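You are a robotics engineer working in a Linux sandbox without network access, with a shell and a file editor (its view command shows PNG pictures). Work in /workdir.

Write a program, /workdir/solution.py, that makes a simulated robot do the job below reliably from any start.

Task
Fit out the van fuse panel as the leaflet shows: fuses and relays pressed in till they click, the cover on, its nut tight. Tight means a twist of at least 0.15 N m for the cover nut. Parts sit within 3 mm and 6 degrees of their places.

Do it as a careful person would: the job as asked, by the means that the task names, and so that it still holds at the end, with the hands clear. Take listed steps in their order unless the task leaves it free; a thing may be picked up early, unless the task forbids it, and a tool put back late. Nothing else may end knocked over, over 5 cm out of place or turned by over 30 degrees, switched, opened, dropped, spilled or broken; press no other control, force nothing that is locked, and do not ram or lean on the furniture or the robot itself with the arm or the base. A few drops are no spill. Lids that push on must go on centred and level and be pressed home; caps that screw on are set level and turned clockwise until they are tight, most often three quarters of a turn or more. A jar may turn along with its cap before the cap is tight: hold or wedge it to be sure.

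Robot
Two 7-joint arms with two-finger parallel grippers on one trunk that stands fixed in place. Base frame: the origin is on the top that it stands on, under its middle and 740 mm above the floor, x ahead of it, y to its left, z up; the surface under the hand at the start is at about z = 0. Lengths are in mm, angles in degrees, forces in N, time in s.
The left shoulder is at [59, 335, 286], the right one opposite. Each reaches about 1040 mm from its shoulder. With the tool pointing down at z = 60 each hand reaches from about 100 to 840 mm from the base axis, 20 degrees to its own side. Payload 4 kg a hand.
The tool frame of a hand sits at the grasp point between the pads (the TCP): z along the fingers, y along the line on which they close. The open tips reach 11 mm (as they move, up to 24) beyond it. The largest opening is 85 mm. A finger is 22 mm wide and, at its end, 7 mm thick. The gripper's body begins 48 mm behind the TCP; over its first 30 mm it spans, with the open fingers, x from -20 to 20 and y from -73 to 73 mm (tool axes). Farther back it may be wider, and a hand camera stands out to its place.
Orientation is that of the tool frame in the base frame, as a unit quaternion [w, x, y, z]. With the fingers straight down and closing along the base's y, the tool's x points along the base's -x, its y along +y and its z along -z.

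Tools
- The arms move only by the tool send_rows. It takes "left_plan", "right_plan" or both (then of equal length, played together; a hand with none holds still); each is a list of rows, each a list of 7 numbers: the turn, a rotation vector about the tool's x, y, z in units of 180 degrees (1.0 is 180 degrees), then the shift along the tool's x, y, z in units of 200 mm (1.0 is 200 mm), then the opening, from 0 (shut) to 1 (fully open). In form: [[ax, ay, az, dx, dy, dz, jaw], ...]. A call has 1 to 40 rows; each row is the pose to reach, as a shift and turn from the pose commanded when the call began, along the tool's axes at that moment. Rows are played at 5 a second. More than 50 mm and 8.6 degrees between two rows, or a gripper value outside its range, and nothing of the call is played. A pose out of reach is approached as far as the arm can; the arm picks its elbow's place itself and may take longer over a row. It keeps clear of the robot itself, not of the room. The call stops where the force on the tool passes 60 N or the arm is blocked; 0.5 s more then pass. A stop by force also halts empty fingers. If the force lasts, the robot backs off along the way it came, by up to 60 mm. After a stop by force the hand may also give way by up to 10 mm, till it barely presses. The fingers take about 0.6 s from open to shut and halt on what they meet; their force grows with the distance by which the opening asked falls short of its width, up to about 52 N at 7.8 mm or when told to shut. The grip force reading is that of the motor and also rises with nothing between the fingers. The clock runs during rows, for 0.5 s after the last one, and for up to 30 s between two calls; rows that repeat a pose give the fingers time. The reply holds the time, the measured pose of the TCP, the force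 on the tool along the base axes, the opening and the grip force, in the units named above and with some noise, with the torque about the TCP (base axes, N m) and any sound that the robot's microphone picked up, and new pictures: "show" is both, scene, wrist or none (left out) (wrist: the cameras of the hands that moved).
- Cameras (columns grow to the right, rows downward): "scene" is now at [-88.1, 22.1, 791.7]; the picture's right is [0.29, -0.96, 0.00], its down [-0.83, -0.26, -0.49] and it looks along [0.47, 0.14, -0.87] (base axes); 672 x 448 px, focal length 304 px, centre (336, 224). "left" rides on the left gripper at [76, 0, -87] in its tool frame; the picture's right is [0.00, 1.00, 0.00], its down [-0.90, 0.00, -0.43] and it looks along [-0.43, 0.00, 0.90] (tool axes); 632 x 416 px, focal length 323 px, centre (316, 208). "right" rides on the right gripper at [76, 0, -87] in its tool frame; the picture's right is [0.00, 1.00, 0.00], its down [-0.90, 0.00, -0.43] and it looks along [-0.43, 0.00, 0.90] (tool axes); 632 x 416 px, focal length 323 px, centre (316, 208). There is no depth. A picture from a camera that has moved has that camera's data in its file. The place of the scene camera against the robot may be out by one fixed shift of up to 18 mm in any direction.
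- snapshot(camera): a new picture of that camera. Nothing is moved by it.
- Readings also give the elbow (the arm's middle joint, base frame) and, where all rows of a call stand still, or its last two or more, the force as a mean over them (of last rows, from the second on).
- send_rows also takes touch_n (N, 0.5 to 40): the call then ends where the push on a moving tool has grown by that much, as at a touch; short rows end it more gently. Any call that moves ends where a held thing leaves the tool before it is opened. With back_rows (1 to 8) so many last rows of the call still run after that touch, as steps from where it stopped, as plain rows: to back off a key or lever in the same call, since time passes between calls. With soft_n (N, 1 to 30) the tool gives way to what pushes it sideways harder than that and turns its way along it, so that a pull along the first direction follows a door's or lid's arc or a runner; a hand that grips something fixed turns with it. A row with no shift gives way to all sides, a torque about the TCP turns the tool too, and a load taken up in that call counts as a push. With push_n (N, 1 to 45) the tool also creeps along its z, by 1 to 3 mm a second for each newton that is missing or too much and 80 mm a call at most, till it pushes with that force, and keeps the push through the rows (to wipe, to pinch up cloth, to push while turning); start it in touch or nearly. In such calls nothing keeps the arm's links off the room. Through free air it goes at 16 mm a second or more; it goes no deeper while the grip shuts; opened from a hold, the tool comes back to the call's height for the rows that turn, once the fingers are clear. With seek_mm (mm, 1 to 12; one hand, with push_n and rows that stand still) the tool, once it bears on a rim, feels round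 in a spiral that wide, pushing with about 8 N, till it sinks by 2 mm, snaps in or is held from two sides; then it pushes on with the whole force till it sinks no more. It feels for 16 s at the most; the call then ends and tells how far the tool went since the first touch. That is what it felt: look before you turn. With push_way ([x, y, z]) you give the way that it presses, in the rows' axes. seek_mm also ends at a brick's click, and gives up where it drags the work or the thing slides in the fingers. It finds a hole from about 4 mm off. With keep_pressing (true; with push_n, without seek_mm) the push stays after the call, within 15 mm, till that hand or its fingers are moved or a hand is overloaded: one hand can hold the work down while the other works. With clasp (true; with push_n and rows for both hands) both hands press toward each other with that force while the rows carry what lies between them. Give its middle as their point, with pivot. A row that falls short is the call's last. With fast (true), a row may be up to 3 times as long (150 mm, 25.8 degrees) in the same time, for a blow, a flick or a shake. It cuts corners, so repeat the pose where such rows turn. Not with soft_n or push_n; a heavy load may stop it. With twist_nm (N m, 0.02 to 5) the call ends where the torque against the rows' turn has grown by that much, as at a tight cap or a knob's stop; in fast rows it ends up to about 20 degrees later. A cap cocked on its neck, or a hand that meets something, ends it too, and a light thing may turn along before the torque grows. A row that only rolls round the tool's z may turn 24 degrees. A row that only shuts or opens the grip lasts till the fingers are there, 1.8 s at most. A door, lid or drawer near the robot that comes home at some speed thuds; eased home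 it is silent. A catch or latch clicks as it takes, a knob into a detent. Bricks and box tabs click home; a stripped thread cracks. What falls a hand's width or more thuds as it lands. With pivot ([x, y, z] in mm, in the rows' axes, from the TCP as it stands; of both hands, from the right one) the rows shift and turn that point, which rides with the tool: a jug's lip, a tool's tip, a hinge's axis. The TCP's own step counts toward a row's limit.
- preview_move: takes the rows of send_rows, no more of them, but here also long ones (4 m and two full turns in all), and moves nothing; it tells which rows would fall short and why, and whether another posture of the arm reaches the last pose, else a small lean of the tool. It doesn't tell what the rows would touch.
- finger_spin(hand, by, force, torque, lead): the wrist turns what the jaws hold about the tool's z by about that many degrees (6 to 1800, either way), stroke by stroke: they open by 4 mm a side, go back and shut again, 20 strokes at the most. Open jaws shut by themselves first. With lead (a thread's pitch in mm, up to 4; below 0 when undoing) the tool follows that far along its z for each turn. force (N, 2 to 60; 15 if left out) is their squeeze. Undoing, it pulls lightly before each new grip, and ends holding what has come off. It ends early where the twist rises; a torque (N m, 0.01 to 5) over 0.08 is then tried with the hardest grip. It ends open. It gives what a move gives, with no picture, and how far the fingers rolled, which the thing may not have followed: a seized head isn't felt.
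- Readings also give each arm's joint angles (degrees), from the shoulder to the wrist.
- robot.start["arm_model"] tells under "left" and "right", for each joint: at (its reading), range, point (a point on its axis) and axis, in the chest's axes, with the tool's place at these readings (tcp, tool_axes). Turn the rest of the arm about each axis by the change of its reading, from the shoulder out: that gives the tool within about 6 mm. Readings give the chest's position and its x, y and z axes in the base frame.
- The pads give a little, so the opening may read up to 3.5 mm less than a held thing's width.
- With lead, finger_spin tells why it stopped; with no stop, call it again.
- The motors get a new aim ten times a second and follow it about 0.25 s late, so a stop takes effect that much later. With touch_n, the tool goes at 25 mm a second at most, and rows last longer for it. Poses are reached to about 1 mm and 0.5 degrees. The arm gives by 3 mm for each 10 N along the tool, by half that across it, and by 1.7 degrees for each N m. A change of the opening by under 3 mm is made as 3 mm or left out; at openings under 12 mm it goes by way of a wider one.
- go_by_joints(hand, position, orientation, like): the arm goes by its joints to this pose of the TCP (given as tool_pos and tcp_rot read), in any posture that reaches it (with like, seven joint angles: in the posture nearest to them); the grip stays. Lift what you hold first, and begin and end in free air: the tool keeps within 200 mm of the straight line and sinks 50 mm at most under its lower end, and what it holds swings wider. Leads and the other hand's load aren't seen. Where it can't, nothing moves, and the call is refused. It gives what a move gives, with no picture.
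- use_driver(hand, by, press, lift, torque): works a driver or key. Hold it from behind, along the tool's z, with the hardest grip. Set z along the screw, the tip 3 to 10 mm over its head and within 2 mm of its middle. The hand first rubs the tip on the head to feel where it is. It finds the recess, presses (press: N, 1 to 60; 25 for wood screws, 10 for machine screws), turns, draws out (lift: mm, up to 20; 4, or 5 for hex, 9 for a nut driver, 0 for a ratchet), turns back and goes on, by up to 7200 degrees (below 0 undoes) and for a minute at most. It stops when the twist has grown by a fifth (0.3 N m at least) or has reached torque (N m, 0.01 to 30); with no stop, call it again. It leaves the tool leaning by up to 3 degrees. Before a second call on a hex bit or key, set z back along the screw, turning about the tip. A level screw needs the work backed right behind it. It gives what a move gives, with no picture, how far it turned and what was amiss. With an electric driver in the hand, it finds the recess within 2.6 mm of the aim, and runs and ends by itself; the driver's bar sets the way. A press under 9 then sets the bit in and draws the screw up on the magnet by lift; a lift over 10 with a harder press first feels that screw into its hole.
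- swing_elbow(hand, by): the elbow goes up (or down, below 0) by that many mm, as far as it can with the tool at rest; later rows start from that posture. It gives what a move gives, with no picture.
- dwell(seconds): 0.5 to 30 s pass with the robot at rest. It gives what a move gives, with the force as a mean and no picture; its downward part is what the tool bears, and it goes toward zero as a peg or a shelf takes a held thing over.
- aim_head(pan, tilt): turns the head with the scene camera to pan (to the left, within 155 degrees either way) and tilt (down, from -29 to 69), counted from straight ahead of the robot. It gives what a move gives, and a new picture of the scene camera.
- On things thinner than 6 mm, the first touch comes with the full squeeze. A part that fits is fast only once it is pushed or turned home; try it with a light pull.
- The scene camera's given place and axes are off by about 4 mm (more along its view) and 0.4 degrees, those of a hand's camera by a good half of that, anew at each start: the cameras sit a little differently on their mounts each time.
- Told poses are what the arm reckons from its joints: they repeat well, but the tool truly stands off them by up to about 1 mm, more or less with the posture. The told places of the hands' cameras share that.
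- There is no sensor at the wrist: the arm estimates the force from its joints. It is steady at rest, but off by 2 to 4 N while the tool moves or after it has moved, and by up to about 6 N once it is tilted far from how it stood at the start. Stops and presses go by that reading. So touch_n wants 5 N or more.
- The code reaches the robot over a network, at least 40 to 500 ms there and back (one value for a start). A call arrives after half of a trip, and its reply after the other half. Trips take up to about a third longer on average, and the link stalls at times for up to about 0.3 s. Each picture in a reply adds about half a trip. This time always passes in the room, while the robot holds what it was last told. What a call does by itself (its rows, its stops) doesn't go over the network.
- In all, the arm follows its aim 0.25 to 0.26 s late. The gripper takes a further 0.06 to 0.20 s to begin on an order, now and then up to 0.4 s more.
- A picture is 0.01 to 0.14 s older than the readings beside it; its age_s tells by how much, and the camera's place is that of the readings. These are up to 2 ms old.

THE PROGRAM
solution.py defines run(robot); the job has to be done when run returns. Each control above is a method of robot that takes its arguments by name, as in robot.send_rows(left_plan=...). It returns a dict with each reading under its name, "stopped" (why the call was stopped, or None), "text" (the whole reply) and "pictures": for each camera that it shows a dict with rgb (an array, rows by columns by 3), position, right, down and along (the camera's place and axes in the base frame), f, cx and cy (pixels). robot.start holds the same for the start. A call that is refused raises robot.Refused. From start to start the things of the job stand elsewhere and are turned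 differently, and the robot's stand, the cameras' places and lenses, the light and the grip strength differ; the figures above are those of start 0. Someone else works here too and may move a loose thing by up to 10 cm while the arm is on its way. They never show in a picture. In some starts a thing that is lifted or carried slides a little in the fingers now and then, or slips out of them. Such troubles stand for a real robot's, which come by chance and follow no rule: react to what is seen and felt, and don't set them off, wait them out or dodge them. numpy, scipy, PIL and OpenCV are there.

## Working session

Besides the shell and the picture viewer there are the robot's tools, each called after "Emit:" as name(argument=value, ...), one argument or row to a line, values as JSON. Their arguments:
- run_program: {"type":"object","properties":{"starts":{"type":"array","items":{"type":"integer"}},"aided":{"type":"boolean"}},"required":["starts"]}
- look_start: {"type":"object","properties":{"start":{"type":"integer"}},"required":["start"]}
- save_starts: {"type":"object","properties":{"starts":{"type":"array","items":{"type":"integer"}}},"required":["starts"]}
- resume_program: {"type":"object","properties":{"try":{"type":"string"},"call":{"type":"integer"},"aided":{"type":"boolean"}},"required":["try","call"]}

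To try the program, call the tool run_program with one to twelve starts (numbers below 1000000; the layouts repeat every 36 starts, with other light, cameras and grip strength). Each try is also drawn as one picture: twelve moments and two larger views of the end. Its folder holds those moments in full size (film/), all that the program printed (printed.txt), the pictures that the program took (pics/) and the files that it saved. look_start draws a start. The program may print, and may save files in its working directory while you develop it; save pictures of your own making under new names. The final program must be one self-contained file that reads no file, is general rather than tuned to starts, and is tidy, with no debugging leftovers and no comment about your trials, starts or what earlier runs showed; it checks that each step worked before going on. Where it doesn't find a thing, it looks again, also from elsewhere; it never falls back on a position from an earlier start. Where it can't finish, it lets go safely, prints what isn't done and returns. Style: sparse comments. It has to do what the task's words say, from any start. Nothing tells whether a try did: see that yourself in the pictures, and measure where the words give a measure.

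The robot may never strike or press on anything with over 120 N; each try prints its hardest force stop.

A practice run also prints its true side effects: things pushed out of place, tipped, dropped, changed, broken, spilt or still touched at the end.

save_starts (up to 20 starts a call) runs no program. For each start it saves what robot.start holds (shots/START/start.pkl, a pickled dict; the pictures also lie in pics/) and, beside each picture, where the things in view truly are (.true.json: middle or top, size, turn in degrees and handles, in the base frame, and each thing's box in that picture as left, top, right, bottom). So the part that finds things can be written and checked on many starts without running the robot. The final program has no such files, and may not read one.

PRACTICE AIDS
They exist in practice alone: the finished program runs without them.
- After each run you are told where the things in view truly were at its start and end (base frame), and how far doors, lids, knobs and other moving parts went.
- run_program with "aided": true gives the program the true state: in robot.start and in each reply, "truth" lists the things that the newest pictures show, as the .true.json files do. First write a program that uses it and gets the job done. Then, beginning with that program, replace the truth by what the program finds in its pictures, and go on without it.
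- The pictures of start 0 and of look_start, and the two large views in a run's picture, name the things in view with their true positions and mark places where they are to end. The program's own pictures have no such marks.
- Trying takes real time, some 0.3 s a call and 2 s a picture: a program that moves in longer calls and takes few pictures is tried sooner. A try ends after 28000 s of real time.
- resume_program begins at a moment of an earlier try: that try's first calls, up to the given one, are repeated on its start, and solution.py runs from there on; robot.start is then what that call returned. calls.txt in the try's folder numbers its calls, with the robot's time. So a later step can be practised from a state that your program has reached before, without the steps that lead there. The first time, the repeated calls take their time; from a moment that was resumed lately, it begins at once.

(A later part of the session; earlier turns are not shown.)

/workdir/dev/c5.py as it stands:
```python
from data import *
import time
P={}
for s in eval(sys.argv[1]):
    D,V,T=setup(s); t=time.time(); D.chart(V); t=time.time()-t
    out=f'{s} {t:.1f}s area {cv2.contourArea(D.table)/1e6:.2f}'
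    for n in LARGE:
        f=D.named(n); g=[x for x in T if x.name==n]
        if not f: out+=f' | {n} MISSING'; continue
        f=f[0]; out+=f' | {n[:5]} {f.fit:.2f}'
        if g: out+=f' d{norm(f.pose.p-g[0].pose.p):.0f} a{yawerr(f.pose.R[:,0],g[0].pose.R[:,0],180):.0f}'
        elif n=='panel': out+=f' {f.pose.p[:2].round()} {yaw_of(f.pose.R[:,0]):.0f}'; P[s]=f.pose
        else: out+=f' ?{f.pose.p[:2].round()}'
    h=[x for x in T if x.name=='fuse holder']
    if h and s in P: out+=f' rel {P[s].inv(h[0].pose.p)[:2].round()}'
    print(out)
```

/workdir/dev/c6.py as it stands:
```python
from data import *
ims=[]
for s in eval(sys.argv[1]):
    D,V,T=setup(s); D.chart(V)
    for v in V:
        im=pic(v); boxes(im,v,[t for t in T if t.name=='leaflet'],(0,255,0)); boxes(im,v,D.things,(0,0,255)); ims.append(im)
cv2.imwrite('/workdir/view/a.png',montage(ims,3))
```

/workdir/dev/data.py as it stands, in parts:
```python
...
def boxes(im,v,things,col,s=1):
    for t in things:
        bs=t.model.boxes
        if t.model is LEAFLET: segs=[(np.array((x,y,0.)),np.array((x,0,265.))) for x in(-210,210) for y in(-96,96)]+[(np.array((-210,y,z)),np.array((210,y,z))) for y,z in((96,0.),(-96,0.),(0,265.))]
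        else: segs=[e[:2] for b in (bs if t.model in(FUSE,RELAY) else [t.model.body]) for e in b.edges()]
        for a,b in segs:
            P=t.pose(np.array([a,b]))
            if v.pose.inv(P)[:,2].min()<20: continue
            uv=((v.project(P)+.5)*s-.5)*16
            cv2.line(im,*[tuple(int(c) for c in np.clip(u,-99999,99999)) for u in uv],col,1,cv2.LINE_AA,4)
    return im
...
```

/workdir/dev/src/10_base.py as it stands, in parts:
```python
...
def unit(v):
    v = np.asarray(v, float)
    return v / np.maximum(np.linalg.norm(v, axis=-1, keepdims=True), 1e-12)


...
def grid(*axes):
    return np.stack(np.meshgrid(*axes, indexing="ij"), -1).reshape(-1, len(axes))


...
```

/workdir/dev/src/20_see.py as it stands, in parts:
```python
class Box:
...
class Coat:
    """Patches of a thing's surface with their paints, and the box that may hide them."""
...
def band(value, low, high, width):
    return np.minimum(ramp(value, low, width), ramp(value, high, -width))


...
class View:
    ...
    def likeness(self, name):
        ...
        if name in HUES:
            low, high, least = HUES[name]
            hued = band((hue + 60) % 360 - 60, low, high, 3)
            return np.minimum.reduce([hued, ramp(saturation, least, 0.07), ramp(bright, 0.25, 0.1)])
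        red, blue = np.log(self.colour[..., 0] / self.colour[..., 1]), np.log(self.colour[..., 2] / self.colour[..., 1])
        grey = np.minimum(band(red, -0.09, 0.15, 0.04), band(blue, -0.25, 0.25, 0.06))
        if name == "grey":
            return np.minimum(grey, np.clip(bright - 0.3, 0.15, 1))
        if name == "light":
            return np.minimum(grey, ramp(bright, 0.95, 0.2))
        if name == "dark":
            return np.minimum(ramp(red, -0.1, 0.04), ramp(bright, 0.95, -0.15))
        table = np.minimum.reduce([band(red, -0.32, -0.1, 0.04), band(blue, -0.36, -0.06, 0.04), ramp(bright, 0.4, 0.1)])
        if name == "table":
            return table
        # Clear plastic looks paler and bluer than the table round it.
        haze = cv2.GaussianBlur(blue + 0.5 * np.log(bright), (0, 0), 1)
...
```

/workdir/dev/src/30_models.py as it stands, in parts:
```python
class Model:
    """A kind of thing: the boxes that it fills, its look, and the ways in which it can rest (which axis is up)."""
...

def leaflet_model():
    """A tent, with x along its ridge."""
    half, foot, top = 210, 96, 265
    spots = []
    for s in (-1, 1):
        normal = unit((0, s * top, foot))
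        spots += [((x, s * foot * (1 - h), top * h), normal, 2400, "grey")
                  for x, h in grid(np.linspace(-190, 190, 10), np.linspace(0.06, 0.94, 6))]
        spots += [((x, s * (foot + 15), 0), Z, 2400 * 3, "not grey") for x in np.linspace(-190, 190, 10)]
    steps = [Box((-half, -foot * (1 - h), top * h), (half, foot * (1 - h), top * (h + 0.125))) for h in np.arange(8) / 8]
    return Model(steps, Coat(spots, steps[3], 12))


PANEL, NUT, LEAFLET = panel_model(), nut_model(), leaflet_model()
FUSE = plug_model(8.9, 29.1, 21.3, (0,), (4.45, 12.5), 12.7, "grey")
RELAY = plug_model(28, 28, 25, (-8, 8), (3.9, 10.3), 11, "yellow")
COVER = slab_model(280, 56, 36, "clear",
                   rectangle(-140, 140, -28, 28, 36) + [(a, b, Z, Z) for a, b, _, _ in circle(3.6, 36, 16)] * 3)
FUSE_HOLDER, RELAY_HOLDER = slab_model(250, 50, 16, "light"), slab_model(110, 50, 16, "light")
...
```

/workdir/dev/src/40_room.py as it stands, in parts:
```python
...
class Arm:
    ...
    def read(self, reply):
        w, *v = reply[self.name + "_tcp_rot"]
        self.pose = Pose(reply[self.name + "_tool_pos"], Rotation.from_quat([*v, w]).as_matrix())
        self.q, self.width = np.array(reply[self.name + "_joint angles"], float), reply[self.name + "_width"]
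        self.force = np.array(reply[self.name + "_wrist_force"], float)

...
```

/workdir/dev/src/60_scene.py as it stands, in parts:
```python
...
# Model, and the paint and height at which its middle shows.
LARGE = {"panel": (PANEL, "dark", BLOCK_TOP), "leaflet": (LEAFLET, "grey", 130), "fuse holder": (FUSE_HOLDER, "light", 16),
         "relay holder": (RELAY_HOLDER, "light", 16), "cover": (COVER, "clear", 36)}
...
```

View /workdir/view/a.png

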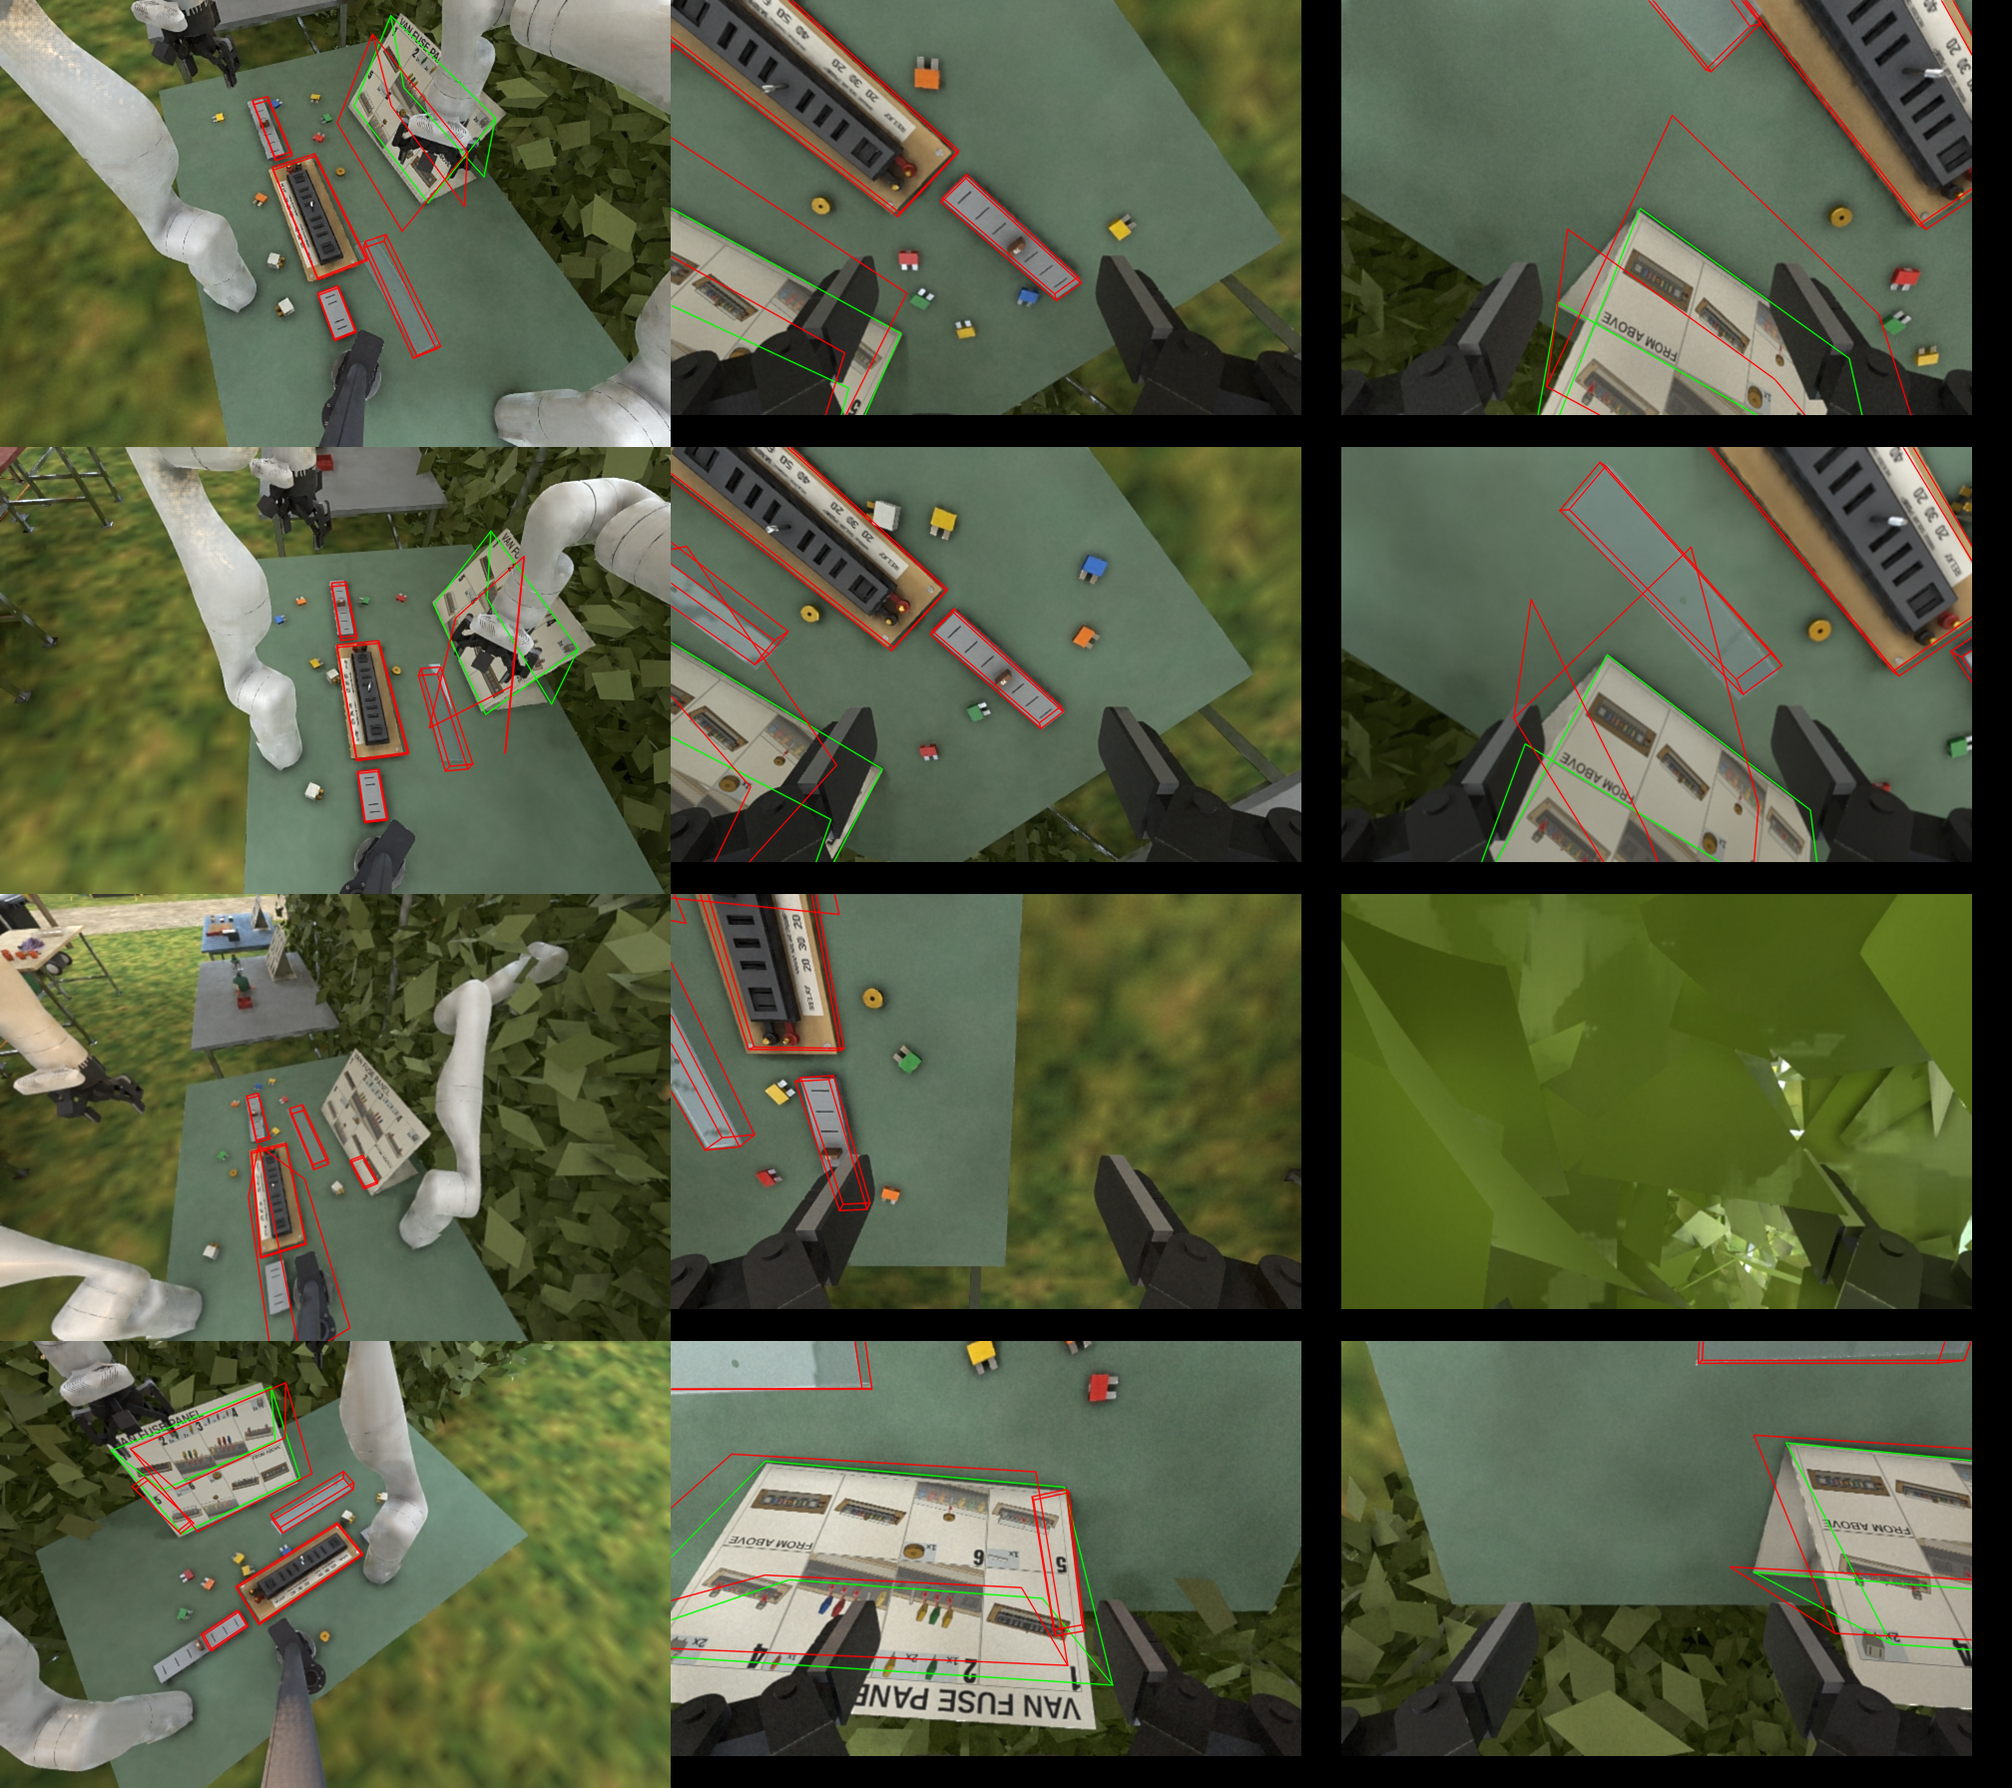

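```bash
cd /workdir/dev; python3 - <<'EOF'
p='/workdir/dev/src/30_models.py'; s=open(p).read()
a=s.index('def leaflet_model'); b=s.index('PANEL, NUT, LEAFLET')
s=s[:a]+'''def leaflet_model():
    """A sheet that leans back on a prop; x runs along its foot, and it faces -y."""
    half, foot, ridge, top = 210, 96, 38, 265
    up = np.array([0, foot + ridge, top])
    normal = unit(np.cross(X, up))

    def patches(xs, shares, area, paint):
        return [(x * X - foot * Y + share * up, normal, area, paint) for x, share in grid(xs, shares)]

    xs, shares = np.linspace(-190, 190, 10), np.linspace(0.06, 0.94, 7)
    spots = patches(xs, shares, 1800, "paper") + patches((-228, 228), shares, 3000, "not paper")
    spots += patches(xs, [1.06], 3000, "not paper") + [((x, -foot - 16, 0), Z, 3000, "not paper") for x in xs]
    steps = [Box((-half, -foot + (foot + ridge) * h, top * h), (half, foot - (foot - ridge) * h, top * (h + 0.1)))
             for h in np.arange(10) / 10]
    return Model(steps, Coat(spots, None, 10), turns=range(0, 360, 10))


'''+s[b:]
open(p,'w').write(s)
p='/workdir/dev/src/20_see.py'; s=open(p).read()
s=s.replace('''        if name == "light":''','''        if name == "paper":
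            return np.minimum.reduce([band(red, -0.08, 0.2, 0.04), band(blue, -0.45, 0.1, 0.06), np.clip(bright - 0.2, 0, 1)])
        if name == "light":''')
open(p,'w').write(s)
p='/workdir/dev/src/60_scene.py'; s=open(p).read()
s=s.replace('(LEAFLET, "grey", 130)','(LEAFLET, "paper", 190)')
open(p,'w').write(s)
p='/workdir/dev/data.py'; s=open(p).read()
s=s.replace('(x,0,265.)','(x,38,265.)').replace('(0,265.))','(38,265.))')
open(p,'w').write(s)
EOF
python3 c5.py 'range(36)' | cut -d'|' -f1,3,4,5; python3 c6.py 2,32,16
```

```text
0 1.5s area 0.99 | leafl 0.78 d141 a88 | fuse  0.63 d4 a0 | relay 0.86 d15 a-1 
1 1.4s area 1.04 | leafl 0.84 d10 a2 | fuse  0.78 d14 a-0 | relay 0.68 d159 a16 
2 1.3s area 0.94 | leafl 0.48 d163 a-38 | fuse  0.61 d4 a0 | relay 0.88 d21 a-0 
3 1.3s area 1.06 | leafl 0.88 d3 a-0 | fuse  0.68 d7 a-1 | relay 0.76 d9 a-0 
4 1.2s area 0.84 | leafl 0.84 d18 a2 | fuse  0.62 d9 a-1 | relay 0.87 d8 a0 
5 1.2s area 0.93 | leafl 0.78 d9 a5 | fuse  0.61 d2 a-1 | relay 0.89 ?[40. 80.] 
6 1.4s area 1.03 | leafl 0.89 d6 a-1 | fuse  0.68 d17 a-1 | relay 0.59 ?[ 221. -445.] 
7 1.2s area 0.91 | leafl 0.66 d57 a-89 | fuse  0.62 d2 a-1 | relay 0.86 ?[38. 76.] 
8 1.2s area 1.05 | leafl 0.80 d3 a-0 | fuse  0.74 ?[162. 203.] | relay holder MISSING 
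9 1.5s area 1.02 | leafl 0.75 d401 a34 | fuse  0.61 d544 a0 | relay 0.68 d412 a2 
10 1.1s area 1.07 | leafl 0.86 d10 a-4 | fuse  0.77 d2 a-0 | relay 0.50 d21 a-87 
11 1.4s area 1.05 | leafl 0.83 d7 a1 | fuse  0.71 ?[224. 114.] | relay 0.56 ?[ 186. -204.] 
12 1.2s area 0.87 | leafl 0.88 d9 a1 | fuse  0.60 d3 a0 | relay 0.90 d16 a0 
13 1.2s area 0.90 | leafl 0.67 d128 a72 | fuse  0.67 d7 a0 | relay 0.61 d476 a-14 
14 1.1s area 0.93 | leafl 0.85 d18 a-0 | fuse  0.62 d6 a-1 | relay 0.87 d16 a1 
15 1.5s area 0.90 | leafl 0.86 d13 a1 | fuse  0.66 d5 a-0 | relay 0.87 ?[ 98. 100.] 
16 1.1s area 1.04 | leafl 0.83 d1 a-1 | fuse  0.78 ?[156. 209.] | relay holder MISSING 
17 1.3s area 1.03 | leafl 0.86 d11 a-1 | fuse  0.69 ?[225. 140.] | relay 0.36 d177 a-89 
18 1.1s area 1.01 | leafl 0.86 d10 a-1 | fuse  0.75 ?[192. 146.] | relay 0.68 ?[ 24. 367.] 
19 1.0s area 1.04 | leafl 0.88 d9 a-2 | fuse  0.69 ?[204. 155.] | relay 0.65 d120 a89 
20 0.9s area 1.03 | leafl 0.86 d9 a-2 | fuse  0.71 ?[218. 135.] | relay holder MISSING 
21 1.1s area 0.97 | leafl 0.46 d112 a-47 | fuse  0.61 d1 a0 | relay 0.86 d10 a-0 
22 1.3s area 1.02 | leafl 0.79 d8 a-3 | fuse  0.74 ?[141.  84.] | relay 0.46 ?[  58. -555.] 
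23 1.2s area 1.05 | leafl 0.79 d22 a-8 | fuse  0.73 ?[200. 148.] | relay 0.33 d131 a39 
24 1.2s area 1.00 | leafl 0.89 d7 a1 | fuse  0.76 d4 a-0 | relay 0.88 ?[ 48. 157.] 
25 1.1s area 1.01 | leafl 0.88 d14 a1 | fuse  0.68 d5 a-0 | relay 0.82 d7 a0 
26 1.1s area 1.03 | leafl 0.78 d14 a-3 | fuse  0.68 ?[180. 113.] | relay 0.54 ?[ 236. -470.] 
27 1.1s area 0.90 | leafl 0.45 d155 a-40 | fuse  0.68 d2 a0 | relay 0.88 d13 a-0 
28 1.0s area 1.01 | leafl 0.91 d6 a-0 | fuse  0.71 ?[163.  99.] | relay 0.76 ?[ 235. -467.] 
29 0.9s area 1.05 | leafl 0.79 d15 a-5 | fuse  0.55 d542 a6 | relay holder MISSING 
30 1.1s area 1.06 | leafl 0.85 d8 a2 | fuse  0.67 ?[215. 217.] | relay 0.81 d70 a3 
31 1.0s area 1.06 | leafl 0.85 d7 a2 | fuse  0.74 ?[199.  91.] | relay 0.91 d407 a36 
32 0.8s area 0.80 | leafl 0.71 ?[ 417. -301.] | fuse  0.61 ?[651.  90.] | relay 0.94 ?[ 42. 102.] 
33 1.2s area 1.02 | leafl 0.49 d114 a-39 | fuse  0.65 d8 a0 | relay 0.55 d574 a-20 
34 1.0s area 1.06 | leafl 0.90 d3 a-1 | fuse  0.71 ?[172.  86.] | relay 0.77 ?[ 257. -310.] 
35 0.9s area 0.98 | leafl 0.82 d8 a-1 | fuse  0.68 ?[153. 132.] | relay 0.70 ?[414.  66.] 
```

View /workdir/view/a.png

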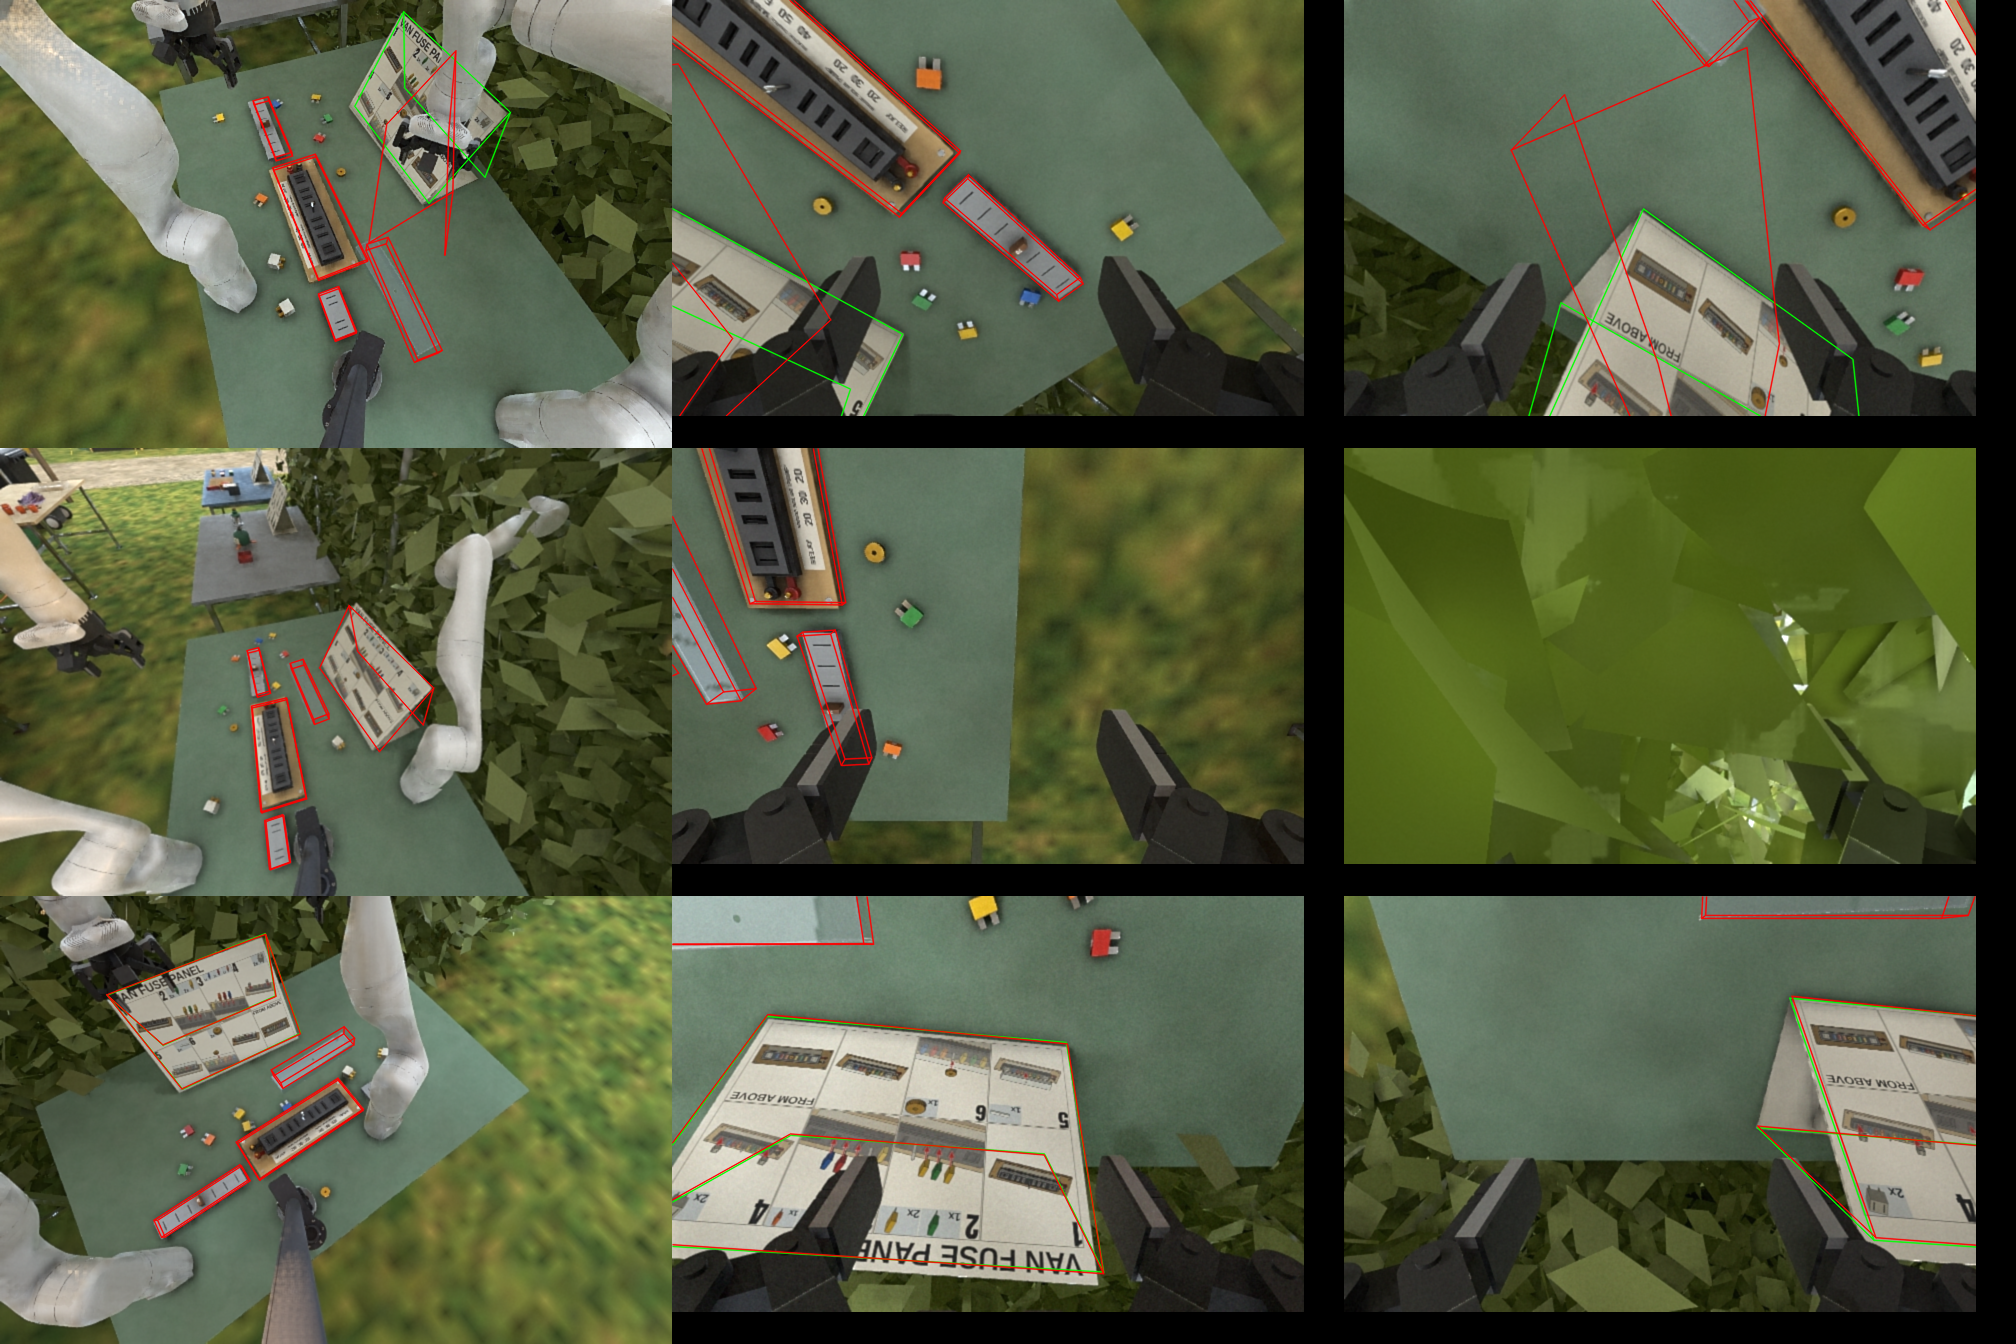

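```bash
cd /workdir; ls; ls dev dev/src dev/exp; wc -l dev/src/*.py; cat dev/mk.sh
```

```text
dev
pics
runs
shots
solution.py
start0
view
dev:
c1.py
c2.py
c3.py
c4.py
c5.py
c6.py
data.py
dl.py
exp
fix3.pkl
fix3b.pkl
m1.py
m2.py
m3.py
mk.sh
mont.py
rect.py
show.py
src
x1.py
x2.py
x3.py
x4.py
x5.py
x6.py
xlib.py

dev/exp:
common.py
e1.py
e2.py
e3.py
e4.py
e5.py

dev/src:
10_base.py
20_see.py
30_models.py
40_room.py
50_drive.py
60_scene.py
  158 dev/src/10_base.py
  305 dev/src/20_see.py
  141 dev/src/30_models.py
  159 dev/src/40_room.py
  107 dev/src/50_drive.py
  123 dev/src/60_scene.py
  993 total
#!/bin/bash
# mk.sh exp  -> solution.py = src + common + exp
cd /workdir; cat dev/src/[1-8]*.py dev/exp/common.py dev/exp/$1.py > solution.py
```

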